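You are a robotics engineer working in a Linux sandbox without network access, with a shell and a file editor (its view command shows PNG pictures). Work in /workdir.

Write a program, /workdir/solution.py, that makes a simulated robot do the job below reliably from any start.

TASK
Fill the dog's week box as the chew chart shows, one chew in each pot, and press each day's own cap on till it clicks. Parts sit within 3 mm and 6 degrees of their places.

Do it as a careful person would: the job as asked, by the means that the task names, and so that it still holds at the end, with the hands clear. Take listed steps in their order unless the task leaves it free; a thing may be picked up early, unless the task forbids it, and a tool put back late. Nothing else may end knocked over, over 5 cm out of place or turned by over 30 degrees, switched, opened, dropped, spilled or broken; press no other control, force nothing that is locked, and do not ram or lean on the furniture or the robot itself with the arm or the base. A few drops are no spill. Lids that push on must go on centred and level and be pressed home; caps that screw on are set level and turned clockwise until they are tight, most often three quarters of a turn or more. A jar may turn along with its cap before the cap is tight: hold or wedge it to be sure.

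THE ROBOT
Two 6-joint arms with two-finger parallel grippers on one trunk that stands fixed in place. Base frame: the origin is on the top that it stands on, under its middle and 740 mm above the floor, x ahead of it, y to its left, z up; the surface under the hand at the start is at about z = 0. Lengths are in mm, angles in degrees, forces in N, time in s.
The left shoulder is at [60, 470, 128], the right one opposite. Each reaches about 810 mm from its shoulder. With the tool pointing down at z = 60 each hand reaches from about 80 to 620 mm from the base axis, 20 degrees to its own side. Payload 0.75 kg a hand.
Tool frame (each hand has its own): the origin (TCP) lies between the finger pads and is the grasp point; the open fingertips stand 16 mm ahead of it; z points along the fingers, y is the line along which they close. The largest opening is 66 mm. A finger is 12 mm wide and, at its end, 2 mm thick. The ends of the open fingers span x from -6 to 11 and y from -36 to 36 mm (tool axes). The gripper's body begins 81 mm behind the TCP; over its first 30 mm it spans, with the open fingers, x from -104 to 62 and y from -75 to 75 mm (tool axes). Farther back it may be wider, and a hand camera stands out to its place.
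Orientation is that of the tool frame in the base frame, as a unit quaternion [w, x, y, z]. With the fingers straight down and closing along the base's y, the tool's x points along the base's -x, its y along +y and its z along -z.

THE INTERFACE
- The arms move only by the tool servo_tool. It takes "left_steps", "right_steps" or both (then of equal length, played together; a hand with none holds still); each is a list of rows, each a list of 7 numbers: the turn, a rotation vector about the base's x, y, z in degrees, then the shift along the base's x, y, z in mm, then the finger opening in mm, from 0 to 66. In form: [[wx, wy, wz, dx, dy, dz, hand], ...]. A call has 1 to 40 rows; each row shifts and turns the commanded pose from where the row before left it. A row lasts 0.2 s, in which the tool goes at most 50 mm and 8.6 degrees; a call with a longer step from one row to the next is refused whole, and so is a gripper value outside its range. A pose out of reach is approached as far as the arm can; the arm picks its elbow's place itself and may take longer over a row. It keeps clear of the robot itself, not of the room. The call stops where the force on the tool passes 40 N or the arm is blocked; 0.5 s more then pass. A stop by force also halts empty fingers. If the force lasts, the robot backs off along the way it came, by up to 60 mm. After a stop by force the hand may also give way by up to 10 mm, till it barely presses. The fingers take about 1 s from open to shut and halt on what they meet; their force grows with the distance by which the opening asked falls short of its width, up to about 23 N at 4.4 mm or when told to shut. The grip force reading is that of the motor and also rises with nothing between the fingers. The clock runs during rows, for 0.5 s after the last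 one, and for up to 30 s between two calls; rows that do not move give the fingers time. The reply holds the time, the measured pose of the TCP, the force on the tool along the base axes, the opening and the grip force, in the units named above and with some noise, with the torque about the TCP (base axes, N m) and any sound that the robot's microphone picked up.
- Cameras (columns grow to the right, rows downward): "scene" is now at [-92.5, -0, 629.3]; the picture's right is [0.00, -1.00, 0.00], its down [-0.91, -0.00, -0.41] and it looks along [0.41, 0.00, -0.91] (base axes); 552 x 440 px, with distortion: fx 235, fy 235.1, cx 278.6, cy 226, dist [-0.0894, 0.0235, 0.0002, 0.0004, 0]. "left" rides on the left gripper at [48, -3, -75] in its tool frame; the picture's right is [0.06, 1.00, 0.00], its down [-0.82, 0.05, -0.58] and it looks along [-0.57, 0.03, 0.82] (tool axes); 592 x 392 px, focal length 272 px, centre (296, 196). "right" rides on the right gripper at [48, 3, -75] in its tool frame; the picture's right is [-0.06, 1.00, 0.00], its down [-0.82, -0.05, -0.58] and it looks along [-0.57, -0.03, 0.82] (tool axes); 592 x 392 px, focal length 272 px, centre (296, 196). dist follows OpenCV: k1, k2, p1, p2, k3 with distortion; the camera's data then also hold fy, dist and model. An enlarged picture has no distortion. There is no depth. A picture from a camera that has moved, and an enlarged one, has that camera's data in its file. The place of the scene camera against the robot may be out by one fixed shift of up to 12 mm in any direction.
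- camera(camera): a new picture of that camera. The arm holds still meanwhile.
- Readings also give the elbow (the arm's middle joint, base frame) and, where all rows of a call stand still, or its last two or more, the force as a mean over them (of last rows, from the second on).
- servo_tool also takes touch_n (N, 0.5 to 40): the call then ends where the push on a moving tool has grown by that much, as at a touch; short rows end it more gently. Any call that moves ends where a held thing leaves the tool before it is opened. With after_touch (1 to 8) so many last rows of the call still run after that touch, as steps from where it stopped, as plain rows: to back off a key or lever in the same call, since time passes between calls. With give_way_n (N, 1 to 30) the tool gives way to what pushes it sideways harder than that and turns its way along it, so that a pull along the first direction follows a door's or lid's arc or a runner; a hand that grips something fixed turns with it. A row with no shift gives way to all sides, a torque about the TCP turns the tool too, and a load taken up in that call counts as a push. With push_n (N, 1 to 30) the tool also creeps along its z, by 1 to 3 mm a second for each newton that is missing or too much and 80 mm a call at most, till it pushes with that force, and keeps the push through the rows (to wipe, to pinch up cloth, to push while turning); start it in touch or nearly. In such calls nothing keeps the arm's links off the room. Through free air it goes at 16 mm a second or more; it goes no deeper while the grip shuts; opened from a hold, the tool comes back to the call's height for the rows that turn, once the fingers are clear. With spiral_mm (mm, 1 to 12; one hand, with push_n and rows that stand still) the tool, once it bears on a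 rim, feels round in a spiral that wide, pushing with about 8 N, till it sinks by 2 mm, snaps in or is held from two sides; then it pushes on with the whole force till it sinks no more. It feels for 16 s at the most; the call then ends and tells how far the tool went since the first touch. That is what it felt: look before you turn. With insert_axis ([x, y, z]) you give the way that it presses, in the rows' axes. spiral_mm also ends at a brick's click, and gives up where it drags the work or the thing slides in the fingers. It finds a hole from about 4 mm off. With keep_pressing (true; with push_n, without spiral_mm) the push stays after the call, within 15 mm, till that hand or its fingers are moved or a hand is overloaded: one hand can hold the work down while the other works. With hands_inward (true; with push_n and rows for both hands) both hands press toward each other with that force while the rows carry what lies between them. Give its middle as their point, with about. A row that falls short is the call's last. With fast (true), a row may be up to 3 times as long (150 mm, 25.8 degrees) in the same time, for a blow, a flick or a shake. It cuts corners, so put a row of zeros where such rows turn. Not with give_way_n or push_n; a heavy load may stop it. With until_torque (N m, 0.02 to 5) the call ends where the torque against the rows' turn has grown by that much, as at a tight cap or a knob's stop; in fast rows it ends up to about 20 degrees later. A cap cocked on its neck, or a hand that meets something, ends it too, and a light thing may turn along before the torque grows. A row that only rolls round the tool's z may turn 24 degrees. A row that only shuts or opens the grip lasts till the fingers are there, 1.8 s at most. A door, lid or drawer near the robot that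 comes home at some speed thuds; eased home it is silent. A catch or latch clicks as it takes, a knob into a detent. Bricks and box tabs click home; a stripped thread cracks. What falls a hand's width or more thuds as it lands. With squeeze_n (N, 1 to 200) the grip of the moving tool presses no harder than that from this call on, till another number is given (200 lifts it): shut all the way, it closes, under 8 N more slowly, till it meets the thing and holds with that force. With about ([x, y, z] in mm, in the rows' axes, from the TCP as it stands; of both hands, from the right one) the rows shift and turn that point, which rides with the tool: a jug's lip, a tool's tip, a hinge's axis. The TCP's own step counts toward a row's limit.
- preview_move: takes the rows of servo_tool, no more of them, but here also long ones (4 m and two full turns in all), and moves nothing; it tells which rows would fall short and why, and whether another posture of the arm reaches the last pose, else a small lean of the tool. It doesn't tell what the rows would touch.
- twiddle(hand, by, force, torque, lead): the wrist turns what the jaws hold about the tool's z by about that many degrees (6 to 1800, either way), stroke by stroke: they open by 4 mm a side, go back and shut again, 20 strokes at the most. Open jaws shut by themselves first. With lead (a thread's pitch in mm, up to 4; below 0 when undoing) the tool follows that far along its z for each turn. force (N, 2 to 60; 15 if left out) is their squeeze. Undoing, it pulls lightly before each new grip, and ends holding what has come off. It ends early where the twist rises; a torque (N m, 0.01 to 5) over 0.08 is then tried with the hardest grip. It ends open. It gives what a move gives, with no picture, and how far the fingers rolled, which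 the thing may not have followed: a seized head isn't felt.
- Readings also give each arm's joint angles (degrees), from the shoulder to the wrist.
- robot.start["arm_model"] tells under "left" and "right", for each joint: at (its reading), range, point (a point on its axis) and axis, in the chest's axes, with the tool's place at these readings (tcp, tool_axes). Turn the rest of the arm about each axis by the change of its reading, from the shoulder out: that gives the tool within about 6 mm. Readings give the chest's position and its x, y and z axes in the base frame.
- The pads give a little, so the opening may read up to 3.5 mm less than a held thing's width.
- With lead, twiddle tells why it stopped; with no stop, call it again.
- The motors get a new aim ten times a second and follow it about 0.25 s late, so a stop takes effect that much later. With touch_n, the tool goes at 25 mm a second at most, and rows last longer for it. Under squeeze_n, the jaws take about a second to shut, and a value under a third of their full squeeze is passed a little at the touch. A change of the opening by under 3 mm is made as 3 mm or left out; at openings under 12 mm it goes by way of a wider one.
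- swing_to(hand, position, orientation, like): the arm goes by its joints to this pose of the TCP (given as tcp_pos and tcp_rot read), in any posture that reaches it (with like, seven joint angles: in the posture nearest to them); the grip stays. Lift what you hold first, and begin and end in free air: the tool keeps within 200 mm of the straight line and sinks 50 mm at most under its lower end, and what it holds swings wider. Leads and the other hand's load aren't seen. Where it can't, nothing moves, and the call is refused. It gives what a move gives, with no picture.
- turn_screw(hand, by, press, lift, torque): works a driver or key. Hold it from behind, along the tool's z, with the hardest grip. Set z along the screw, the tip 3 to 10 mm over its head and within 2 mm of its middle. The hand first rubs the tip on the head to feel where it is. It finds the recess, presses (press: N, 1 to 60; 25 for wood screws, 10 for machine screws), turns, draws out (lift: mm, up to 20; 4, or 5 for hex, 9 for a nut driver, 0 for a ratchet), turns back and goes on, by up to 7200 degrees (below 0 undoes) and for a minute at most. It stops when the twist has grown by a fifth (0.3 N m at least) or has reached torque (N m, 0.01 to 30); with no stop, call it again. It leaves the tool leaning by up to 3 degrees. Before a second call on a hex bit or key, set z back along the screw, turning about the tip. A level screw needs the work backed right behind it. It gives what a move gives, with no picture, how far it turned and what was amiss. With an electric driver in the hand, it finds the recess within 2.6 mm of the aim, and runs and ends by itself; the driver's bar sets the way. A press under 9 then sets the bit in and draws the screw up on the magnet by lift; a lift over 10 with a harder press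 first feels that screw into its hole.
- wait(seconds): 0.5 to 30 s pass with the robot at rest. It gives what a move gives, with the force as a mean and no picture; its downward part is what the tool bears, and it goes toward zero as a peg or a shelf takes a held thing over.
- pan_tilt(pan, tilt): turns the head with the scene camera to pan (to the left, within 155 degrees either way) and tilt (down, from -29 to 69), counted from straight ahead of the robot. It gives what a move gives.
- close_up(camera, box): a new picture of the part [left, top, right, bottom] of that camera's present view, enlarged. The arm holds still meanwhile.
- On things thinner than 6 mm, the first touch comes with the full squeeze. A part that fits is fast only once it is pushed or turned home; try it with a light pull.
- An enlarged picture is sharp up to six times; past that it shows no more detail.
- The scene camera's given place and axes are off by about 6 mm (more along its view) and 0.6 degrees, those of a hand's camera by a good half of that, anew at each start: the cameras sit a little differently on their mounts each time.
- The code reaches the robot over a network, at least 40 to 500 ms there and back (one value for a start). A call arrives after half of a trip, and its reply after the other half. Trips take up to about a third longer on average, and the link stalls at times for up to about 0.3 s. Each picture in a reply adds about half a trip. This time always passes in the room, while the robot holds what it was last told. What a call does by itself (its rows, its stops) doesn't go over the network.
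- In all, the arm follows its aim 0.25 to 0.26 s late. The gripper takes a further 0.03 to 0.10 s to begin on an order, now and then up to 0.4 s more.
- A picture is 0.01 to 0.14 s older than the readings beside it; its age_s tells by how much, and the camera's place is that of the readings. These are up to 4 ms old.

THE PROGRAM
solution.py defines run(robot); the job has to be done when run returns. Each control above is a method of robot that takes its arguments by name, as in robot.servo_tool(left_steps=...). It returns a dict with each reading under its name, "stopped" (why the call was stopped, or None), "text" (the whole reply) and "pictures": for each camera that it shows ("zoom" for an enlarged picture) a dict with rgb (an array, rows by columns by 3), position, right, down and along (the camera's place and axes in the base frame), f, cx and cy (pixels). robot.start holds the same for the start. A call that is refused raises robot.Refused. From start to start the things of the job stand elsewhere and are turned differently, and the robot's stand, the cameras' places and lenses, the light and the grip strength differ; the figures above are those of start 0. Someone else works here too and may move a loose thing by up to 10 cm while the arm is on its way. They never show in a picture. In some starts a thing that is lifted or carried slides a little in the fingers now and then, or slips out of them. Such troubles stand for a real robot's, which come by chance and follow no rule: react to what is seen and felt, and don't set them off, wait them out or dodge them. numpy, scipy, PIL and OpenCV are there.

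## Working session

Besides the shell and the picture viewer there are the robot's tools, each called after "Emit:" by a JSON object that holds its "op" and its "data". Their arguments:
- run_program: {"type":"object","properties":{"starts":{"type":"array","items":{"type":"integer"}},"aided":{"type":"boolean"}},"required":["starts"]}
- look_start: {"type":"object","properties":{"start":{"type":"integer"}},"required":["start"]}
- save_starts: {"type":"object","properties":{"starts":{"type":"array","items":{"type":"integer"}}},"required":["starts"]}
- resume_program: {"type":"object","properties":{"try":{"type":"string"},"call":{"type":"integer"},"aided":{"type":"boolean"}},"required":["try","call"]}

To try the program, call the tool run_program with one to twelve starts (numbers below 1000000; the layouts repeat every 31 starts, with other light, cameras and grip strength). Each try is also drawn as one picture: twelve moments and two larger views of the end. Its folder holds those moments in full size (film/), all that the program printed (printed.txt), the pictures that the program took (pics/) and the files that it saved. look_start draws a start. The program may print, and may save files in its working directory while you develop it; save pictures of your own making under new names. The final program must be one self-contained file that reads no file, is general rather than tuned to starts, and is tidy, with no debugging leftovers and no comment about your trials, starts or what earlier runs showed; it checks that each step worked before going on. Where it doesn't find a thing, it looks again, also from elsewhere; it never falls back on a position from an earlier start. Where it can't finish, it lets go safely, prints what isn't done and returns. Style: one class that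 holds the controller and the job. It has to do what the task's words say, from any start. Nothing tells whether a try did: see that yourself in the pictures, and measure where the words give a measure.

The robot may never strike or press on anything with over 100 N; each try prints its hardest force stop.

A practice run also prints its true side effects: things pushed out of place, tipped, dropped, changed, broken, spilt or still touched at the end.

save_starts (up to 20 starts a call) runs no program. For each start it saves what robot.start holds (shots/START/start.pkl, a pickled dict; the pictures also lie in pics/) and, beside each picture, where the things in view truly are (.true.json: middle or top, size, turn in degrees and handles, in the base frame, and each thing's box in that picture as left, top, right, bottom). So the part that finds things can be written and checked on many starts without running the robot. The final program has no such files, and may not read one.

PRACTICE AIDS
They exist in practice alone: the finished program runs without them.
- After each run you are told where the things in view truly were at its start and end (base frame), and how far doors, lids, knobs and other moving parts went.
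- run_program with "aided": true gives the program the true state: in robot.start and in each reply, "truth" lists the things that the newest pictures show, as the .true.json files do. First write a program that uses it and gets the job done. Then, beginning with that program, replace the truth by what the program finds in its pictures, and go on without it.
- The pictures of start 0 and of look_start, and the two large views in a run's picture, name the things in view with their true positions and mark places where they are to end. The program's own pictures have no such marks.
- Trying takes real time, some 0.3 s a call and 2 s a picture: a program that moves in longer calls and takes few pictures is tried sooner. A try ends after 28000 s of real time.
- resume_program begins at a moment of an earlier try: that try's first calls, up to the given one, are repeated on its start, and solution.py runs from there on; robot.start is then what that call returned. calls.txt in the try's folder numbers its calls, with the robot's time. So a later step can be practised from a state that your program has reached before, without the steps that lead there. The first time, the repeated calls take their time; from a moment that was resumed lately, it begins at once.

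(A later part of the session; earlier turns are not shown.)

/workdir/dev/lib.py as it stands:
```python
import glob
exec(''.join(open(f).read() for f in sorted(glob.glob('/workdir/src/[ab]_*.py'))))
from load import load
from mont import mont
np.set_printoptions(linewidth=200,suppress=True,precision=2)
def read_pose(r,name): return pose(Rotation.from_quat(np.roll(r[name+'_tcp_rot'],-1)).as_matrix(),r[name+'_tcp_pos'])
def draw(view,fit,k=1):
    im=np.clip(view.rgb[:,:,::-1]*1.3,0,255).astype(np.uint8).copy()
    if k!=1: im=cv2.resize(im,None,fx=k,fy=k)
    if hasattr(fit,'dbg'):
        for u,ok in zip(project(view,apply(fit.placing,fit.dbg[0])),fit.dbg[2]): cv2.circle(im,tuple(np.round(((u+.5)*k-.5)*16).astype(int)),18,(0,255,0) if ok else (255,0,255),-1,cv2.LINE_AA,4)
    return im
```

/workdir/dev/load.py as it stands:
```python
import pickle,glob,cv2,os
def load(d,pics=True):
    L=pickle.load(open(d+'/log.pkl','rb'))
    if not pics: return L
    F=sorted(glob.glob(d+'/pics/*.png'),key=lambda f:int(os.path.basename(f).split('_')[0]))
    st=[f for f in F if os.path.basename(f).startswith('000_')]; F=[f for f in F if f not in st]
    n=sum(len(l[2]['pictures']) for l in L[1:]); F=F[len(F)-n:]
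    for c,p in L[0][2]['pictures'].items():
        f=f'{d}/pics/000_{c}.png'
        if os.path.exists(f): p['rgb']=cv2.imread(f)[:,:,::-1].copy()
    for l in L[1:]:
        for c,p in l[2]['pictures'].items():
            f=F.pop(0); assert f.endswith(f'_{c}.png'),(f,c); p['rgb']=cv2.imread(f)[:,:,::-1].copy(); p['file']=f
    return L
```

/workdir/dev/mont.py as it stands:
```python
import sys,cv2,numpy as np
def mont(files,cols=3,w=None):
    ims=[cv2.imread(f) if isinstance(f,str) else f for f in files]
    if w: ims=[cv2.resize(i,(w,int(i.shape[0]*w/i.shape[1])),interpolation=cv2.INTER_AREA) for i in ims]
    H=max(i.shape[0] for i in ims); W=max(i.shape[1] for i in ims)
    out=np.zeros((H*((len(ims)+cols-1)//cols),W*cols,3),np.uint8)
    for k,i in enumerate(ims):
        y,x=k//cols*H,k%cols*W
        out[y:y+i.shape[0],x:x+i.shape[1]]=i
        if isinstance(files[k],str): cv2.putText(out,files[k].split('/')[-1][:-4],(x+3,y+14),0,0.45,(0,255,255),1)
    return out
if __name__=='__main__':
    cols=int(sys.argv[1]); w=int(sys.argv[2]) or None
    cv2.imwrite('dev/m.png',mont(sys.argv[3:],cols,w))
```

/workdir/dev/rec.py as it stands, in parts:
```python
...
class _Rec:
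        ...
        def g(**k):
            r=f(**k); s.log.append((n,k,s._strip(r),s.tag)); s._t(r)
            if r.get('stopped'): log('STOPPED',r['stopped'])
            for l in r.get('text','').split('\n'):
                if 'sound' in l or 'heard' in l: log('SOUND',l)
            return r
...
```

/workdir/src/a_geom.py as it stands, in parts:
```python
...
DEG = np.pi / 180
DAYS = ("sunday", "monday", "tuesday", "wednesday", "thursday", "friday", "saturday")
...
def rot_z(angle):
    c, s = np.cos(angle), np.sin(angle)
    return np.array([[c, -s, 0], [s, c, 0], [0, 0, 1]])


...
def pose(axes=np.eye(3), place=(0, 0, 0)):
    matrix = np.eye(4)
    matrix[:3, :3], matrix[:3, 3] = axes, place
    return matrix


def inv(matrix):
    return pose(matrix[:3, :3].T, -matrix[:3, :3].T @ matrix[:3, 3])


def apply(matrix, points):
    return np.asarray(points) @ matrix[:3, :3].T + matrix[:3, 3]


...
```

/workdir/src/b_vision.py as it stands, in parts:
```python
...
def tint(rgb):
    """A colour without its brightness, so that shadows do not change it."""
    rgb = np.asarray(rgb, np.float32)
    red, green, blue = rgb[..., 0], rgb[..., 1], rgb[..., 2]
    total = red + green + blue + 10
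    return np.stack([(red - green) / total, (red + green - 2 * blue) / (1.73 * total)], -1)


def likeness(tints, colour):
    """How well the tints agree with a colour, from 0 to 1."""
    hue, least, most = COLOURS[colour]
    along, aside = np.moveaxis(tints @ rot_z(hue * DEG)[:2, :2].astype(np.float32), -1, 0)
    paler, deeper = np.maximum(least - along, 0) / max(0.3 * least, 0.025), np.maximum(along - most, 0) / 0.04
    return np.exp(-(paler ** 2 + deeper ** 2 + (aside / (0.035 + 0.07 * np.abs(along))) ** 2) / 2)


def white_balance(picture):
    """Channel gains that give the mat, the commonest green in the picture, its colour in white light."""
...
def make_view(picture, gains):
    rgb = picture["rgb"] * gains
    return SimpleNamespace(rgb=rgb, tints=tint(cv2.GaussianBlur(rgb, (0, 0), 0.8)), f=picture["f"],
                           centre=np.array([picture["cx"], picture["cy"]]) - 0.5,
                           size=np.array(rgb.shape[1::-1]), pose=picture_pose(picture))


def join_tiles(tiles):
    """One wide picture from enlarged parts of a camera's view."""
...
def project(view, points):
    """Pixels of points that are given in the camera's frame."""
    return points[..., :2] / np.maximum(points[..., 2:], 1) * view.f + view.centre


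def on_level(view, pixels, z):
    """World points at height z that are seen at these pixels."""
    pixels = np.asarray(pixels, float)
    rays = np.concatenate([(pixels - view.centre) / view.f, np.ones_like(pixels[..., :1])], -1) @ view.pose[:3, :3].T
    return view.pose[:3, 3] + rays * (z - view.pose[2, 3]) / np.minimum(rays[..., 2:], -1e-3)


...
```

Emit:
{"op": "run_program", "data": {"starts": [2,6,10,11,12,13,14,15,18,22,30,5], "aided": true}}

```text
start 2: the program ran to its end; ended at 14 s after 9 calls; force stops 0; side effects: none; picture: runs/010_start2/film.png
truly, at the start (base frame, mm): week box middle [272.0, -44.0, 18.0], turned -69.0 degrees; flea chew middle [261.0, 308.0, 12.0], turned -122.0 degrees; joint chew middle [278.0, 265.0, 12.0], turned -97.0 degrees; skin chew middle [289.0, 356.0, 12.0], turned -72.0 degrees; joint chew middle [307.0, 313.0, 12.0], turned -47.0 degrees; joint chew middle [298.0, 227.0, 12.0], turned -22.0 degrees; skin chew middle [231.0, 262.0, 12.0], turned 3.0 degrees; joint chew middle [351.0, 311.0, 12.0], turned 28.0 degrees; sunday cap middle [188.0, -522.0, 8.0], turned -9.0 degrees; monday cap middle [350.0, -326.0, 8.0], turned 171.0 degrees; tuesday cap middle [228.0, -296.0, 8.0], turned -18.0 degrees; wednesday cap middle [466.0, -437.0, 8.0], turned -175.0 degrees; thursday cap middle [354.0, -430.0, 8.0], turned -96.0 degrees; friday cap middle [424.0, -132.0, 8.0], turned 69.0 degrees; saturday cap middle [87.0, -340.0, 8.0], turned 68.0 degrees; chew dish middle [292.0, 289.0, 6.0], turned -122.0 degrees
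truly, at the end (base frame, mm): week box middle [272.0, -44.0, 18.0], turned -69.0 degrees; flea chew middle [261.0, 308.0, 12.0], turned -122.0 degrees; joint chew middle [278.0, 265.0, 12.0], turned -97.0 degrees; skin chew middle [289.0, 356.0, 12.0], turned -72.0 degrees; joint chew middle [307.0, 313.0, 12.0], turned -47.0 degrees; joint chew middle [298.0, 227.0, 12.0], turned -22.0 degrees; skin chew middle [231.0, 262.0, 12.0], turned 3.0 degrees; joint chew middle [351.0, 311.0, 12.0], turned 28.0 degrees; sunday cap middle [188.0, -522.0, 8.0], turned -9.0 degrees; monday cap middle [350.0, -326.0, 8.0], turned 171.0 degrees; tuesday cap middle [228.0, -296.0, 8.0], turned -18.0 degrees; wednesday cap middle [466.0, -437.0, 8.0], turned -175.0 degrees; thursday cap middle [354.0, -430.0, 8.0], turned -96.0 degrees; friday cap middle [424.0, -132.0, 8.0], turned 69.0 degrees; saturday cap middle [87.0, -340.0, 8.0], turned 68.0 degrees; chew dish middle [292.0, 289.0, 6.0], turned -122.0 degrees

start 6: the program ran to its end; ended at 9 s after 9 calls; force stops 0; side effects: none; picture: runs/010_start6/film.png
truly, at the start (base frame, mm): week box middle [273.0, 35.0, 18.0], turned -90.0 degrees; flea chew middle [237.0, 364.0, 12.0], turned -87.0 degrees; joint chew middle [275.0, 338.0, 12.0], turned -62.0 degrees; skin chew middle [232.0, 419.0, 12.0], turned -37.0 degrees; joint chew middle [271.0, 394.0, 12.0], turned -12.0 degrees; joint chew middle [313.0, 318.0, 12.0], turned 13.0 degrees; skin chew middle [237.0, 309.0, 12.0], turned 38.0 degrees; joint chew middle [309.0, 418.0, 12.0], turned 63.0 degrees; sunday cap middle [381.0, -234.0, 8.0], turned 7.0 degrees; monday cap middle [94.0, -20.0, 8.0], turned -112.0 degrees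; tuesday cap middle [387.0, -331.0, 8.0], turned -13.0 degrees; wednesday cap middle [222.0, -205.0, 8.0], turned -154.0 degrees; thursday cap middle [161.0, 114.0, 8.0], turned 157.0 degrees; friday cap middle [376.0, 40.0, 8.0], turned 3.0 degrees; saturday cap middle [137.0, -217.0, 8.0], turned -29.0 degrees; chew dish middle [272.0, 366.0, 6.0], turned -87.0 degrees
truly, at the end (base frame, mm): week box middle [273.0, 35.0, 18.0], turned -90.0 degrees; flea chew middle [237.0, 364.0, 12.0], turned -87.0 degrees; joint chew middle [275.0, 338.0, 12.0], turned -62.0 degrees; skin chew middle [232.0, 419.0, 12.0], turned -37.0 degrees; joint chew middle [271.0, 394.0, 12.0], turned -12.0 degrees; joint chew middle [313.0, 318.0, 12.0], turned 13.0 degrees; skin chew middle [237.0, 309.0, 12.0], turned 38.0 degrees; joint chew middle [309.0, 418.0, 12.0], turned 63.0 degrees; sunday cap middle [381.0, -234.0, 8.0], turned 7.0 degrees; monday cap middle [94.0, -20.0, 8.0], turned -112.0 degrees; tuesday cap middle [387.0, -331.0, 8.0], turned -13.0 degrees; wednesday cap middle [222.0, -205.0, 8.0], turned -154.0 degrees; thursday cap middle [161.0, 114.0, 8.0], turned 157.0 degrees; friday cap middle [376.0, 40.0, 8.0], turned 3.0 degrees; saturday cap middle [137.0, -217.0, 8.0], turned -29.0 degrees; chew dish middle [272.0, 366.0, 6.0], turned -87.0 degrees

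start 10: the program ran to its end; ended at 12 s after 9 calls; force stops 0; side effects: none; picture: runs/010_start10/film.png
truly, at the start (base frame, mm): week box middle [411.0, -59.0, 18.0], turned -89.0 degrees; flea chew middle [166.0, 137.0, 12.0], turned -83.0 degrees; joint chew middle [206.0, 114.0, 12.0], turned -58.0 degrees; skin chew middle [158.0, 192.0, 12.0], turned -33.0 degrees; joint chew middle [199.0, 169.0, 12.0], turned -8.0 degrees; joint chew middle [246.0, 96.0, 12.0], turned 17.0 degrees; skin chew middle [171.0, 82.0, 12.0], turned 42.0 degrees; joint chew middle [235.0, 195.0, 12.0], turned 67.0 degrees; sunday cap middle [47.0, -116.0, 8.0], turned -67.0 degrees; monday cap middle [163.0, -307.0, 8.0], turned 157.0 degrees; tuesday cap middle [254.0, -82.0, 8.0], turned 99.0 degrees; wednesday cap middle [504.0, -319.0, 8.0], turned 93.0 degrees; thursday cap middle [357.0, -432.0, 8.0], turned 114.0 degrees; friday cap middle [321.0, -100.0, 8.0], turned -14.0 degrees; saturday cap middle [317.0, -218.0, 8.0], turned -72.0 degrees; chew dish middle [202.0, 141.0, 6.0], turned -83.0 degrees
truly, at the end (base frame, mm): week box middle [411.0, -59.0, 18.0], turned -89.0 degrees; flea chew middle [166.0, 137.0, 12.0], turned -83.0 degrees; joint chew middle [206.0, 114.0, 12.0], turned -58.0 degrees; skin chew middle [158.0, 192.0, 12.0], turned -33.0 degrees; joint chew middle [199.0, 169.0, 12.0], turned -8.0 degrees; joint chew middle [246.0, 96.0, 12.0], turned 17.0 degrees; skin chew middle [171.0, 82.0, 12.0], turned 42.0 degrees; joint chew middle [235.0, 195.0, 12.0], turned 67.0 degrees; sunday cap middle [47.0, -116.0, 8.0], turned -67.0 degrees; monday cap middle [163.0, -307.0, 8.0], turned 157.0 degrees;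 tuesday cap middle [254.0, -82.0, 8.0], turned 99.0 degrees; wednesday cap middle [504.0, -319.0, 8.0], turned 93.0 degrees; thursday cap middle [357.0, -432.0, 8.0], turned 114.0 degrees; friday cap middle [321.0, -100.0, 8.0], turned -14.0 degrees; saturday cap middle [317.0, -218.0, 8.0], turned -72.0 degrees

start 11: the program ran to its end; ended at 9 s after 9 calls; force stops 0; side effects: none; picture: runs/010_start11/film.png
truly, at the start (base frame, mm): week box middle [283.0, 198.0, 18.0], turned 171.0 degrees; flea chew middle [295.0, 447.0, 12.0], turned -73.0 degrees; joint chew middle [338.0, 431.0, 12.0], turned -48.0 degrees; skin chew middle [277.0, 499.0, 12.0], turned -23.0 degrees; joint chew middle [321.0, 484.0, 12.0], turned 2.0 degrees; joint chew middle [380.0, 421.0, 12.0], turned 27.0 degrees; skin chew middle [309.0, 394.0, 12.0], turned 52.0 degrees; joint chew middle [352.0, 517.0, 12.0], turned 77.0 degrees; sunday cap middle [328.0, -237.0, 8.0], turned 129.0 degrees; monday cap middle [257.0, -157.0, 8.0], turned -141.0 degrees; tuesday cap middle [244.0, 14.0, 8.0], turned -48.0 degrees; wednesday cap middle [93.0, -246.0, 8.0], turned 163.0 degrees; thursday cap middle [417.0, 50.0, 8.0], turned -82.0 degrees; friday cap middle [566.0, -200.0, 8.0], turned 140.0 degrees; saturday cap middle [461.0, -102.0, 8.0], turned -143.0 degrees; chew dish middle [329.0, 458.0, 6.0], turned -73.0 degrees
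truly, at the end (base frame, mm): week box middle [283.0, 198.0, 18.0], turned 171.0 degrees; flea chew middle [295.0, 447.0, 12.0], turned -73.0 degrees; joint chew middle [338.0, 431.0, 12.0], turned -48.0 degrees; skin chew middle [277.0, 499.0, 12.0], turned -23.0 degrees; joint chew middle [321.0, 484.0, 12.0], turned 2.0 degrees; joint chew middle [380.0, 421.0, 12.0], turned 27.0 degrees; skin chew middle [309.0, 394.0, 12.0], turned 52.0 degrees; joint chew middle [352.0, 517.0, 12.0], turned 77.0 degrees; sunday cap middle [328.0, -237.0, 8.0], turned 129.0 degrees; monday cap middle [257.0, -157.0, 8.0], turned -141.0 degrees; tuesday cap middle [244.0, 14.0, 8.0], turned -48.0 degrees; wednesday cap middle [93.0, -246.0, 8.0], turned 163.0 degrees; thursday cap middle [417.0, 50.0, 8.0], turned -82.0 degrees; friday cap middle [566.0, -200.0, 8.0], turned 140.0 degrees; saturday cap middle [461.0, -102.0, 8.0], turned -143.0 degrees; chew dish middle [329.0, 458.0, 6.0], turned -73.0 degrees

start 12: the program ran to its end; ended at 12 s after 9 calls; force stops 0; side effects: none; picture: runs/010_start12/film.png
truly, at the start (base frame, mm): week box middle [394.0, -124.0, 18.0], turned 86.0 degrees; flea chew middle [158.0, 299.0, 12.0], turned -126.0 degrees; joint chew middle [171.0, 255.0, 12.0], turned -101.0 degrees; skin chew middle [189.0, 345.0, 12.0], turned -76.0 degrees; joint chew middle [203.0, 301.0, 12.0], turned -51.0 degrees; joint chew middle [188.0, 215.0, 12.0], turned -26.0 degrees; skin chew middle [124.0, 256.0, 12.0], turned -1.0 degrees; joint chew middle [248.0, 296.0, 12.0], turned 24.0 degrees; sunday cap middle [245.0, -48.0, 8.0], turned -37.0 degrees; monday cap middle [591.0, -301.0, 8.0], turned 150.0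 degrees; tuesday cap middle [255.0, -193.0, 8.0], turned -131.0 degrees; wednesday cap middle [434.0, -351.0, 8.0], turned 133.0 degrees; thursday cap middle [256.0, -342.0, 8.0], turned -56.0 degrees; friday cap middle [182.0, -132.0, 8.0], turned -107.0 degrees; saturday cap middle [104.0, -342.0, 8.0], turned -4.0 degrees; chew chart middle [622.0, -21.0, 133.0], turned -88.0 degrees
truly, at the end (base frame, mm): week box middle [394.0, -124.0, 18.0], turned 86.0 degrees; flea chew middle [158.0, 299.0, 12.0], turned -126.0 degrees; joint chew middle [171.0, 255.0, 12.0], turned -101.0 degrees; skin chew middle [189.0, 345.0, 12.0], turned -76.0 degrees; joint chew middle [203.0, 301.0, 12.0], turned -51.0 degrees; joint chew middle [188.0, 215.0, 12.0], turned -26.0 degrees; skin chew middle [124.0, 256.0, 12.0], turned -1.0 degrees; joint chew middle [248.0, 296.0, 12.0], turned 24.0 degrees; sunday cap middle [245.0, -48.0, 8.0], turned -37.0 degrees; monday cap middle [591.0, -301.0, 8.0], turned 150.0 degrees; tuesday cap middle [255.0, -193.0, 8.0], turned -131.0 degrees; wednesday cap middle [434.0, -351.0, 8.0], turned 133.0 degrees; thursday cap middle [256.0, -342.0, 8.0], turned -56.0 degrees; friday cap middle [182.0, -132.0, 8.0], turned -107.0 degrees; saturday cap middle [104.0, -342.0, 8.0], turned -4.0 degrees; chew dish middle [187.0, 278.0, 6.0], turned -126.0 degrees

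start 13: the program ran to its end; ended at 15 s after 9 calls; force stops 0; side effects: none; picture: runs/010_start13/film.png
truly, at the start (base frame, mm): week box middle [332.0, -46.0, 18.0], turned 101.0 degrees; flea chew middle [146.0, 282.0, 12.0], turned -99.0 degrees; joint chew middle [178.0, 249.0, 12.0], turned -74.0 degrees; skin chew middle [152.0, 337.0, 12.0], turned -49.0 degrees; joint chew middle [186.0, 304.0, 12.0], turned -24.0 degrees; joint chew middle [212.0, 222.0, 12.0], turned 1.0 degrees; skin chew middle [136.0, 228.0, 12.0], turned 26.0 degrees; joint chew middle [228.0, 320.0, 12.0], turned 51.0 degrees; sunday cap middle [29.0, -336.0, 8.0], turned -6.0 degrees; monday cap middle [202.0, -363.0, 8.0], turned -5.0 degrees; tuesday cap middle [175.0, -113.0, 8.0], turned -16.0 degrees; wednesday cap middle [486.0, -404.0, 8.0], turned -80.0 degrees; thursday cap middle [276.0, -318.0, 8.0], turned 5.0 degrees; friday cap middle [347.0, -302.0, 8.0], turned 175.0 degrees; saturday cap middle [387.0, -460.0, 8.0], turned -160.0 degrees; chew chart middle [591.0, 30.0, 133.0], turned -105.0 degrees
truly, at the end (base frame, mm): week box middle [332.0, -46.0, 18.0], turned 101.0 degrees; flea chew middle [146.0, 282.0, 12.0], turned -99.0 degrees; joint chew middle [178.0, 249.0, 12.0], turned -74.0 degrees; skin chew middle [152.0, 337.0, 12.0], turned -49.0 degrees; joint chew middle [186.0, 304.0, 12.0], turned -24.0 degrees; joint chew middle [212.0, 222.0, 12.0], turned 1.0 degrees; skin chew middle [136.0, 228.0, 12.0], turned 26.0 degrees; joint chew middle [228.0, 320.0, 12.0], turned 51.0 degrees; sunday cap middle [29.0, -336.0, 8.0], turned -6.0 degrees; monday cap middle [202.0, -363.0, 8.0], turned -5.0 degrees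; tuesday cap middle [175.0, -113.0, 8.0], turned -16.0 degrees; wednesday cap middle [486.0, -404.0, 8.0], turned -80.0 degrees; thursday cap middle [276.0, -318.0, 8.0], turned 5.0 degrees; friday cap middle [347.0, -302.0, 8.0], turned 175.0 degrees; saturday cap middle [387.0, -460.0, 8.0], turned -160.0 degrees; chew dish middle [182.0, 277.0, 6.0], turned -99.0 degrees

start 14: the program ran to its end; ended at 12 s after 9 calls; force stops 0; side effects: none; picture: runs/010_start14/film.png
truly, at the start (base frame, mm): week box middle [328.0, -33.0, 18.0], turned -93.0 degrees; flea chew middle [205.0, 302.0, 12.0], turned -118.0 degrees; joint chew middle [224.0, 260.0, 12.0], turned -93.0 degrees; skin chew middle [229.0, 352.0, 12.0], turned -68.0 degrees; joint chew middle [250.0, 310.0, 12.0], turned -43.0 degrees; joint chew middle [246.0, 223.0, 12.0], turned -18.0 degrees; skin chew middle [177.0, 255.0, 12.0], turned 7.0 degrees; joint chew middle [295.0, 311.0, 12.0], turned 32.0 degrees; sunday cap middle [461.0, 0.0, 8.0], turned 170.0 degrees; monday cap middle [248.0, -414.0, 8.0], turned 59.0 degrees; tuesday cap middle [329.0, -371.0, 8.0], turned 160.0 degrees; wednesday cap middle [402.0, -324.0, 8.0], turned 46.0 degrees; thursday cap middle [163.0, -22.0, 8.0], turned -75.0 degrees; friday cap middle [459.0, -138.0, 8.0], turned 28.0 degrees; saturday cap middle [301.0, -267.0, 8.0], turned -131.0 degrees; chew dish middle [237.0, 285.0, 6.0], turned -118.0 degrees
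truly, at the end (base frame, mm): week box middle [328.0, -33.0, 18.0], turned -93.0 degrees; flea chew middle [205.0, 302.0, 12.0], turned -118.0 degrees; joint chew middle [224.0, 260.0, 12.0], turned -93.0 degrees; skin chew middle [229.0, 352.0, 12.0], turned -68.0 degrees; joint chew middle [250.0, 310.0, 12.0], turned -43.0 degrees; joint chew middle [246.0, 223.0, 12.0], turned -18.0 degrees; skin chew middle [177.0, 255.0, 12.0], turned 7.0 degrees; joint chew middle [295.0, 311.0, 12.0], turned 32.0 degrees; sunday cap middle [461.0, 0.0, 8.0], turned 170.0 degrees; monday cap middle [248.0, -414.0, 8.0], turned 59.0 degrees; tuesday cap middle [329.0, -371.0, 8.0], turned 160.0 degrees; wednesday cap middle [402.0, -324.0, 8.0], turned 46.0 degrees; thursday cap middle [163.0, -22.0, 8.0], turned -75.0 degrees; friday cap middle [459.0, -138.0, 8.0], turned 28.0 degrees; saturday cap middle [301.0, -267.0, 8.0], turned -131.0 degrees; chew dish middle [237.0, 285.0, 6.0], turned -118.0 degrees

start 15: the program ran to its end; ended at 14 s after 9 calls; force stops 0; side effects: none; picture: runs/010_start15/film.png
truly, at the start (base frame, mm): week box middle [330.0, -37.0, 18.0], turned 91.0 degrees; flea chew middle [171.0, 274.0, 12.0], turned -81.0 degrees; joint chew middle [212.0, 252.0, 12.0], turned -56.0 degrees; skin chew middle [160.0, 328.0, 12.0], turned -31.0 degrees; joint chew middle [202.0, 307.0, 12.0], turned -6.0 degrees; joint chew middle [252.0, 237.0, 12.0], turned 19.0 degrees; skin chew middle [178.0, 219.0, 12.0], turned 44.0 degrees; joint chew middle [237.0, 335.0, 12.0], turned 69.0 degrees; sunday cap middle [206.0, 64.0, 8.0], turned -7.0 degrees; monday cap middle [290.0, -381.0, 8.0], turned -175.0 degrees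; tuesday cap middle [169.0, -374.0, 8.0], turned -146.0 degrees; wednesday cap middle [167.0, -558.0, 8.0], turned 23.0 degrees; thursday cap middle [170.0, -37.0, 8.0], turned 171.0 degrees; friday cap middle [580.0, -309.0, 8.0], turned 20.0 degrees; saturday cap middle [184.0, -126.0, 8.0], turned 50.0 degrees; chew dish middle [207.0, 280.0, 6.0], turned -81.0 degrees
truly, at the end (base frame, mm): week box middle [330.0, -37.0, 18.0], turned 91.0 degrees; flea chew middle [171.0, 274.0, 12.0], turned -81.0 degrees; joint chew middle [212.0, 252.0, 12.0], turned -56.0 degrees; skin chew middle [160.0, 328.0, 12.0], turned -31.0 degrees; joint chew middle [202.0, 307.0, 12.0], turned -6.0 degrees; joint chew middle [252.0, 237.0, 12.0], turned 19.0 degrees; skin chew middle [178.0, 219.0, 12.0], turned 44.0 degrees; joint chew middle [237.0, 335.0, 12.0], turned 69.0 degrees; sunday cap middle [206.0, 64.0, 8.0], turned -7.0 degrees; monday cap middle [290.0, -381.0, 8.0], turned -175.0 degrees; tuesday cap middle [169.0, -374.0, 8.0], turned -146.0 degrees; wednesday cap middle [167.0, -558.0, 8.0], turned 23.0 degrees; thursday cap middle [170.0, -37.0, 8.0], turned 171.0 degrees; friday cap middle [580.0, -309.0, 8.0], turned 20.0 degrees; saturday cap middle [184.0, -126.0, 8.0], turned 50.0 degrees; chew dish middle [207.0, 280.0, 6.0], turned -81.0 degrees

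start 18: the program ran to its end; ended at 12 s after 9 calls; force stops 0; side effects: none; picture: runs/010_start18/film.png
truly, at the start (base frame, mm): week box middle [301.0, 60.0, 18.0], turned -83.0 degrees; flea chew middle [241.0, 381.0, 12.0], turned -77.0 degrees; joint chew middle [284.0, 363.0, 12.0], turned -52.0 degrees; skin chew middle [227.0, 435.0, 12.0], turned -27.0 degrees; joint chew middle [270.0, 417.0, 12.0], turned -2.0 degrees; joint chew middle [325.0, 350.0, 12.0], turned 23.0 degrees; skin chew middle [252.0, 327.0, 12.0], turned 48.0 degrees; joint chew middle [303.0, 447.0, 12.0], turned 73.0 degrees; sunday cap middle [324.0, -173.0, 8.0], turned -122.0 degrees; monday cap middle [522.0, -326.0, 8.0], turned 54.0 degrees; tuesday cap middle [85.0, -231.0, 8.0], turned -145.0 degrees; wednesday cap middle [328.0, -374.0, 8.0], turned -99.0 degrees; thursday cap middle [530.0, -198.0, 8.0], turned 76.0 degrees; friday cap middle [412.0, -216.0, 8.0], turned 44.0 degrees; saturday cap middle [306.0, -275.0, 8.0], turned -40.0 degrees; chew dish middle [276.0, 390.0, 6.0], turned -77.0 degrees
truly, at the end (base frame, mm): week box middle [301.0, 60.0, 18.0], turned -83.0 degrees; flea chew middle [241.0, 381.0, 12.0], turned -77.0 degrees; joint chew middle [284.0, 363.0, 12.0], turned -52.0 degrees; skin chew middle [227.0, 435.0, 12.0], turned -27.0 degrees; joint chew middle [270.0, 417.0, 12.0], turned -2.0 degrees; joint chew middle [325.0, 350.0, 12.0], turned 23.0 degrees; skin chew middle [252.0, 327.0, 12.0], turned 48.0 degrees; joint chew middle [303.0, 447.0, 12.0], turned 73.0 degrees; sunday cap middle [324.0, -173.0, 8.0], turned -122.0 degrees; monday cap middle [522.0, -326.0, 8.0], turned 54.0 degrees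; tuesday cap middle [85.0, -231.0, 8.0], turned -145.0 degrees; wednesday cap middle [328.0, -374.0, 8.0], turned -99.0 degrees; thursday cap middle [530.0, -198.0, 8.0], turned 76.0 degrees; friday cap middle [412.0, -216.0, 8.0], turned 44.0 degrees; saturday cap middle [306.0, -275.0, 8.0], turned -40.0 degrees; chew dish middle [276.0, 390.0, 6.0], turned -77.0 degrees

start 22: the program ran to its end; ended at 15 s after 9 calls; force stops 0; side effects: none; picture: runs/010_start22/film.png
truly, at the start (base frame, mm): week box middle [300.0, 67.0, 18.0], turned -83.0 degrees; flea chew middle [224.0, 372.0, 12.0], turned -93.0 degrees; joint chew middle [259.0, 342.0, 12.0], turned -68.0 degrees; skin chew middle [225.0, 427.0, 12.0], turned -43.0 degrees; joint chew middle [261.0, 398.0, 12.0], turned -18.0 degrees; joint chew middle [294.0, 318.0, 12.0], turned 7.0 degrees; skin chew middle [218.0, 317.0, 12.0], turned 32.0 degrees; joint chew middle [301.0, 418.0, 12.0], turned 57.0 degrees; sunday cap middle [349.0, -215.0, 8.0], turned 81.0 degrees; monday cap middle [283.0, -324.0, 8.0], turned 5.0 degrees; tuesday cap middle [193.0, -424.0, 8.0], turned 160.0 degrees; wednesday cap middle [158.0, -225.0, 8.0], turned -38.0 degrees; thursday cap middle [266.0, -173.0, 8.0], turned -9.0 degrees; friday cap middle [77.0, -43.0, 8.0], turned 4.0 degrees; saturday cap middle [172.0, 1.0, 8.0], turned -157.0 degrees; chew chart middle [542.0, -15.0, 133.0], turned -77.0 degrees
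truly, at the end (base frame, mm): week box middle [300.0, 67.0, 18.0], turned -83.0 degrees; flea chew middle [224.0, 372.0, 12.0], turned -93.0 degrees; joint chew middle [259.0, 342.0, 12.0], turned -68.0 degrees; skin chew middle [225.0, 427.0, 12.0], turned -43.0 degrees; joint chew middle [261.0, 398.0, 12.0], turned -18.0 degrees; joint chew middle [294.0, 318.0, 12.0], turned 7.0 degrees; skin chew middle [218.0, 317.0, 12.0], turned 32.0 degrees; joint chew middle [301.0, 418.0, 12.0], turned 57.0 degrees; sunday cap middle [349.0, -215.0, 8.0], turned 81.0 degrees; monday cap middle [283.0, -324.0, 8.0], turned 5.0 degrees; tuesday cap middle [193.0, -424.0, 8.0], turned 160.0 degrees; wednesday cap middle [158.0, -225.0, 8.0], turned -38.0 degrees; thursday cap middle [266.0, -173.0, 8.0], turned -9.0 degrees; friday cap middle [77.0, -43.0, 8.0], turned 4.0 degrees; saturday cap middle [172.0, 1.0, 8.0], turned -157.0 degrees; chew dish middle [259.0, 370.0, 6.0], turned -93.0 degrees

start 30: the program ran to its end; ended at 13 s after 9 calls; force stops 0; side effects: none; picture: runs/010_start30/film.png
truly, at the start (base frame, mm): week box middle [340.0, 26.0, 18.0], turned -87.0 degrees; flea chew middle [217.0, 361.0, 12.0], turned -88.0 degrees; joint chew middle [254.0, 334.0, 12.0], turned -63.0 degrees; skin chew middle [213.0, 416.0, 12.0], turned -38.0 degrees; joint chew middle [252.0, 390.0, 12.0], turned -13.0 degrees; joint chew middle [292.0, 313.0, 12.0], turned 12.0 degrees; skin chew middle [216.0, 306.0, 12.0], turned 37.0 degrees; joint chew middle [290.0, 413.0, 12.0], turned 62.0 degrees; sunday cap middle [444.0, 57.0, 8.0], turned 124.0 degrees; monday cap middle [549.0, -288.0, 8.0], turned -63.0 degrees; tuesday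 cap middle [32.0, -191.0, 8.0], turned 129.0 degrees; wednesday cap middle [280.0, -468.0, 8.0], turned -94.0 degrees; thursday cap middle [212.0, -39.0, 8.0], turned 59.0 degrees; friday cap middle [355.0, -218.0, 8.0], turned -148.0 degrees; saturday cap middle [158.0, -286.0, 8.0], turned -155.0 degrees; chew dish middle [253.0, 362.0, 6.0], turned -88.0 degrees
truly, at the end (base frame, mm): week box middle [340.0, 26.0, 18.0], turned -87.0 degrees; flea chew middle [217.0, 361.0, 12.0], turned -88.0 degrees; joint chew middle [254.0, 334.0, 12.0], turned -63.0 degrees; skin chew middle [213.0, 416.0, 12.0], turned -38.0 degrees; joint chew middle [252.0, 390.0, 12.0], turned -13.0 degrees; joint chew middle [292.0, 313.0, 12.0], turned 12.0 degrees; skin chew middle [216.0, 306.0, 12.0], turned 37.0 degrees; joint chew middle [290.0, 413.0, 12.0], turned 62.0 degrees; sunday cap middle [444.0, 57.0, 8.0], turned 124.0 degrees; monday cap middle [549.0, -288.0, 8.0], turned -63.0 degrees; tuesday cap middle [32.0, -191.0, 8.0], turned 129.0 degrees; wednesday cap middle [280.0, -468.0, 8.0], turned -94.0 degrees; thursday cap middle [212.0, -39.0, 8.0], turned 59.0 degrees; friday cap middle [355.0, -218.0, 8.0], turned -148.0 degrees; saturday cap middle [158.0, -286.0, 8.0], turned -155.0 degrees; chew dish middle [253.0, 362.0, 6.0], turned -88.0 degrees

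start 5: the program ran to its end; ended at 13 s after 9 calls; force stops 0; side effects: none; picture: runs/010_start5/film.png
truly, at the start (base frame, mm): week box middle [357.0, 13.0, 18.0], turned 94.0 degrees; flea chew middle [337.0, 332.0, 12.0], turned -73.0 degrees; joint chew middle [381.0, 316.0, 12.0], turned -48.0 degrees; skin chew middle [319.0, 384.0, 12.0], turned -23.0 degrees; joint chew middle [364.0, 370.0, 12.0], turned 2.0 degrees; joint chew middle [423.0, 306.0, 12.0], turned 27.0 degrees; skin chew middle [352.0, 279.0, 12.0], turned 52.0 degrees; joint chew middle [394.0, 402.0, 12.0], turned 77.0 degrees; sunday cap middle [210.0, 78.0, 8.0], turned -48.0 degrees; monday cap middle [363.0, -216.0, 8.0], turned -92.0 degrees; tuesday cap middle [36.0, -165.0, 8.0], turned 172.0 degrees; wednesday cap middle [234.0, -98.0, 8.0], turned -118.0 degrees; thursday cap middle [156.0, -111.0, 8.0], turned -35.0 degrees; friday cap middle [488.0, -258.0, 8.0], turned 174.0 degrees; saturday cap middle [310.0, -319.0, 8.0], turned 80.0 degrees; chew chart middle [607.0, 28.0, 133.0], turned -95.0 degrees
truly, at the end (base frame, mm): week box middle [357.0, 13.0, 18.0], turned 94.0 degrees; flea chew middle [337.0, 332.0, 12.0], turned -73.0 degrees; joint chew middle [381.0, 316.0, 12.0], turned -48.0 degrees; skin chew middle [319.0, 384.0, 12.0], turned -23.0 degrees; joint chew middle [364.0, 370.0, 12.0], turned 2.0 degrees; joint chew middle [423.0, 306.0, 12.0], turned 27.0 degrees; skin chew middle [352.0, 279.0, 12.0], turned 52.0 degrees; joint chew middle [394.0, 402.0, 12.0], turned 77.0 degrees; sunday cap middle [210.0, 78.0, 8.0], turned -48.0 degrees; monday cap middle [363.0, -216.0, 8.0], turned -92.0 degrees; tuesday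 cap middle [36.0, -165.0, 8.0], turned 172.0 degrees; wednesday cap middle [234.0, -98.0, 8.0], turned -118.0 degrees; thursday cap middle [156.0, -111.0, 8.0], turned -35.0 degrees; friday cap middle [488.0, -258.0, 8.0], turned 174.0 degrees; saturday cap middle [310.0, -319.0, 8.0], turned 80.0 degrees; chew dish middle [372.0, 343.0, 6.0], turned -73.0 degrees
```

```bash
cd /workdir
cat > dev/sv.py <<'EOF'
from lib import *
import json,os,pickle
def survey(d):
    L=load(d);tiles=[l[2]['pictures']['zoom'] for l in L if l[3]=='tile' and 'zoom' in l[2]['pictures']];P=join_tiles(tiles);s=int(d.split('start')[1].split('_')[0])
    T={}
    for f in sorted(glob.glob(f'shots/{s%31}/pics/*.true.json')):
        for t in json.load(open(f))['things']: T[t['name'] if not t['name'].endswith(' chew') else (t['name'],*t['centre'])]=t
    for l in L[:12]:
        for t in l[2].get('truth') or []: T[t['name'] if not t['name'].endswith(' chew') else (t['name'],*t['centre'])]=t
    return s,make_view(P,white_balance(P)),T
DIRS=sorted(glob.glob('runs/010_start*'))+sorted(glob.glob('runs/007_start*'))
if __name__=='__main__':
    ims=[]
    for d in ['runs/010_start%d'%s for s in(15,13,2,11)]:
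        s,v,T=survey(d);ims.append(np.clip(v.rgb[:,:,::-1],0,255).astype(np.uint8))
    cv2.imwrite('dev/m.png',mont(ims,2,960))
EOF
python3 dev/sv.py
```

```text
(no output)
```

View /workdir/dev/m.png

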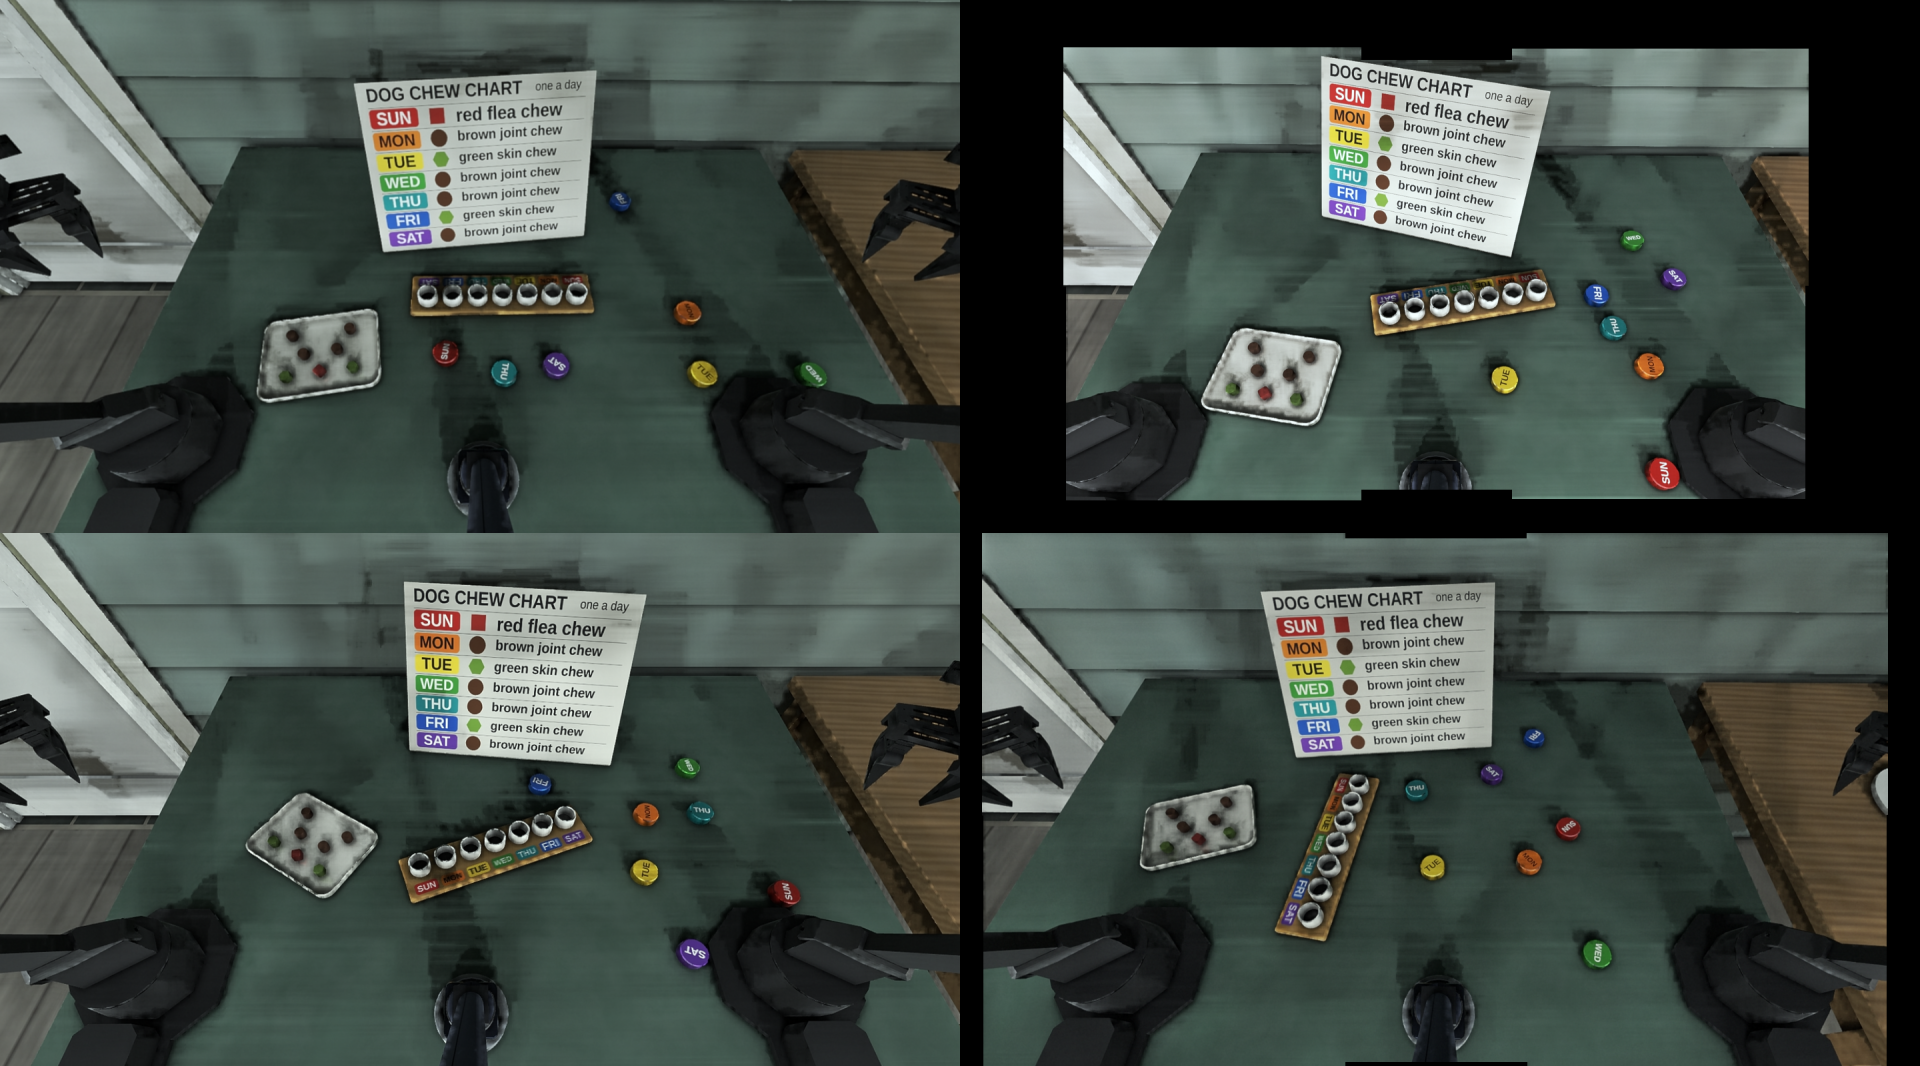

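```bash
cd /workdir && cat > dev/t_chart.py <<'EOF'
from sv import *
out=[];lab=[];ims=[];wall=[]
for d in DIRS[:12]:
    s,v,T=survey(d)
    if 'chew chart' not in T: continue
    c=T['chew chart'];F=pose(rot_z(c['yaw']*DEG),[*c['centre'][:2],0])
    u=project(v,apply(inv(v.pose),c['centre']));g=v.rgb.min(2);m=((g>.72*np.percentile(g[int(u[1])-30:int(u[1])+30,int(u[0])-30:int(u[0])+30],80))&(np.hypot(v.tints[...,0],v.tints[...,1])<.035)).astype(np.uint8)
    m=cv2.morphologyEx(m,cv2.MORPH_OPEN,np.ones((3,3)));cs=[k for k in cv2.findContours(cv2.morphologyEx(m,cv2.MORPH_CLOSE,np.ones((5,5))),0,2)[0] if cv2.pointPolygonTest(k,tuple(u),False)>0]
    if not cs: continue
    q=cv2.approxPolyDP(cv2.convexHull(cs[0]),8,True)[:,0].astype(np.float32)
    if len(q)!=4: continue
    q=q[np.argsort(q[:,1])];top=q[:2][np.argsort(q[:2,0])];bot=q[2:][np.argsort(q[2:,0])]
    B=apply(inv(F),on_level(v,bot,2));P=apply(inv(F),on_level(v,top,263));out.append(np.r_[B[:,:2].ravel(),P[:,:2].ravel()])
    H=cv2.getPerspectiveTransform(np.r_[top,bot],np.float32([[0,0],[840,0],[0,600],[840,600]]));im=cv2.warpPerspective(v.rgb,H,(840,600));t=tint(im);row=[]
    for day in DAYS:
        k=cv2.morphologyEx((likeness(t[:,:200],day)>.3).astype(np.uint8),cv2.MORPH_CLOSE,np.ones((9,9)));n,_,st,_=cv2.connectedComponentsWithStats(k);b=st[1+st[1:,4].argmax()];row.append([b[0]+b[2]/2,b[1]+b[3]/2,b[2],b[3]])
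    lab.append(row);ims.append(im[:,:,::-1].clip(0,255).astype(np.uint8))
    if len(out)==1: print(c)
print(np.array(out).round(),np.median(out,0));print(np.median(lab,0)/2)
im=np.median(ims,0);t=tint(im[:,:,::-1]);k=(np.hypot(t[...,0],t[...,1])>.1).astype(np.uint8);print([(b[0]/2+b[2]/4,b[1]/2+b[3]/4,b[2]/2,b[3]/2) for b in cv2.connectedComponentsWithStats(k)[2].tolist() if b[4]>500 and b[0]>200])
s,v,T=survey('runs/010_start15');print(on_level(v,np.array([[241,147],[758,149],[100,450],[925,450],[250,420],[712,425],[448,480],[520,480]])*1.5,0))
s,v,T=survey('runs/010_start2');print(on_level(v,np.array([[231,677-533],[762,677-533]])*1.5,0))
EOF
python3 dev/t_chart.py
```

```text
{'name': 'chew chart', 'centre': [622.0, -21.0, 133.0], 'size': [420.0, 193.0, 265.0], 'yaw': -88.0, 'tilt': 0, 'foot_top_z': [0.0, 265.0]}
[[-212.  -89.  208.  -99. -208.   60.  212.   51.]
 [-210.  -97.  208. -105. -203.   44.  209.   39.]
 [-209. -100.  213.  -98. -210.   52.  212.   52.]
 [-206.  -83.  211.  -86. -203.   64.  213.   61.]
 [-228.  -70.  204.  -71. -233.   97.  205.   97.]
 [-225.  -85.  203.  -86. -226.   77.  211.   80.]
 [-210.  -89.  211.  -90. -209.   58.  210.   61.]] [-210.11  -88.83  208.19  -89.91 -209.21   59.62  210.6    60.92]
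[[ 58.25  57.    83.5   30.5 ]
 [ 58.25  93.5   83.5   30.  ]
 [ 58.25 130.5   83.5   31.  ]
 [ 58.25 167.5   83.5   31.  ]
 [ 58.25 204.5   83.5   31.  ]
 [ 58.25 241.25  83.5   31.5 ]
 [ 58.25 278.    83.5   31.  ]]
[(135.25, 56.5, 26.5, 26.0), (135.0, 93.5, 29.0, 29.0), (134.75, 130.5, 29.5, 26.0), (135.0, 167.25, 29.0, 28.5), (134.75, 204.25, 28.5, 28.5), (135.0, 241.0, 30.0, 26.0), (134.75, 277.25, 28.5, 28.5)]
[[ 785.34  597.88    0.  ]
 [ 778.6  -692.91    0.  ]
 [  55.43  583.75    0.  ]
 [  56.45 -684.52    0.  ]
 [ 101.76  367.21    0.  ]
 [  94.41 -368.77    0.  ]
 [  13.09   46.96    0.  ]
 [  13.18  -59.66    0.  ]]
[[ 800.7   625.5     0.  ]
 [ 798.6  -713.33    0.  ]]
```

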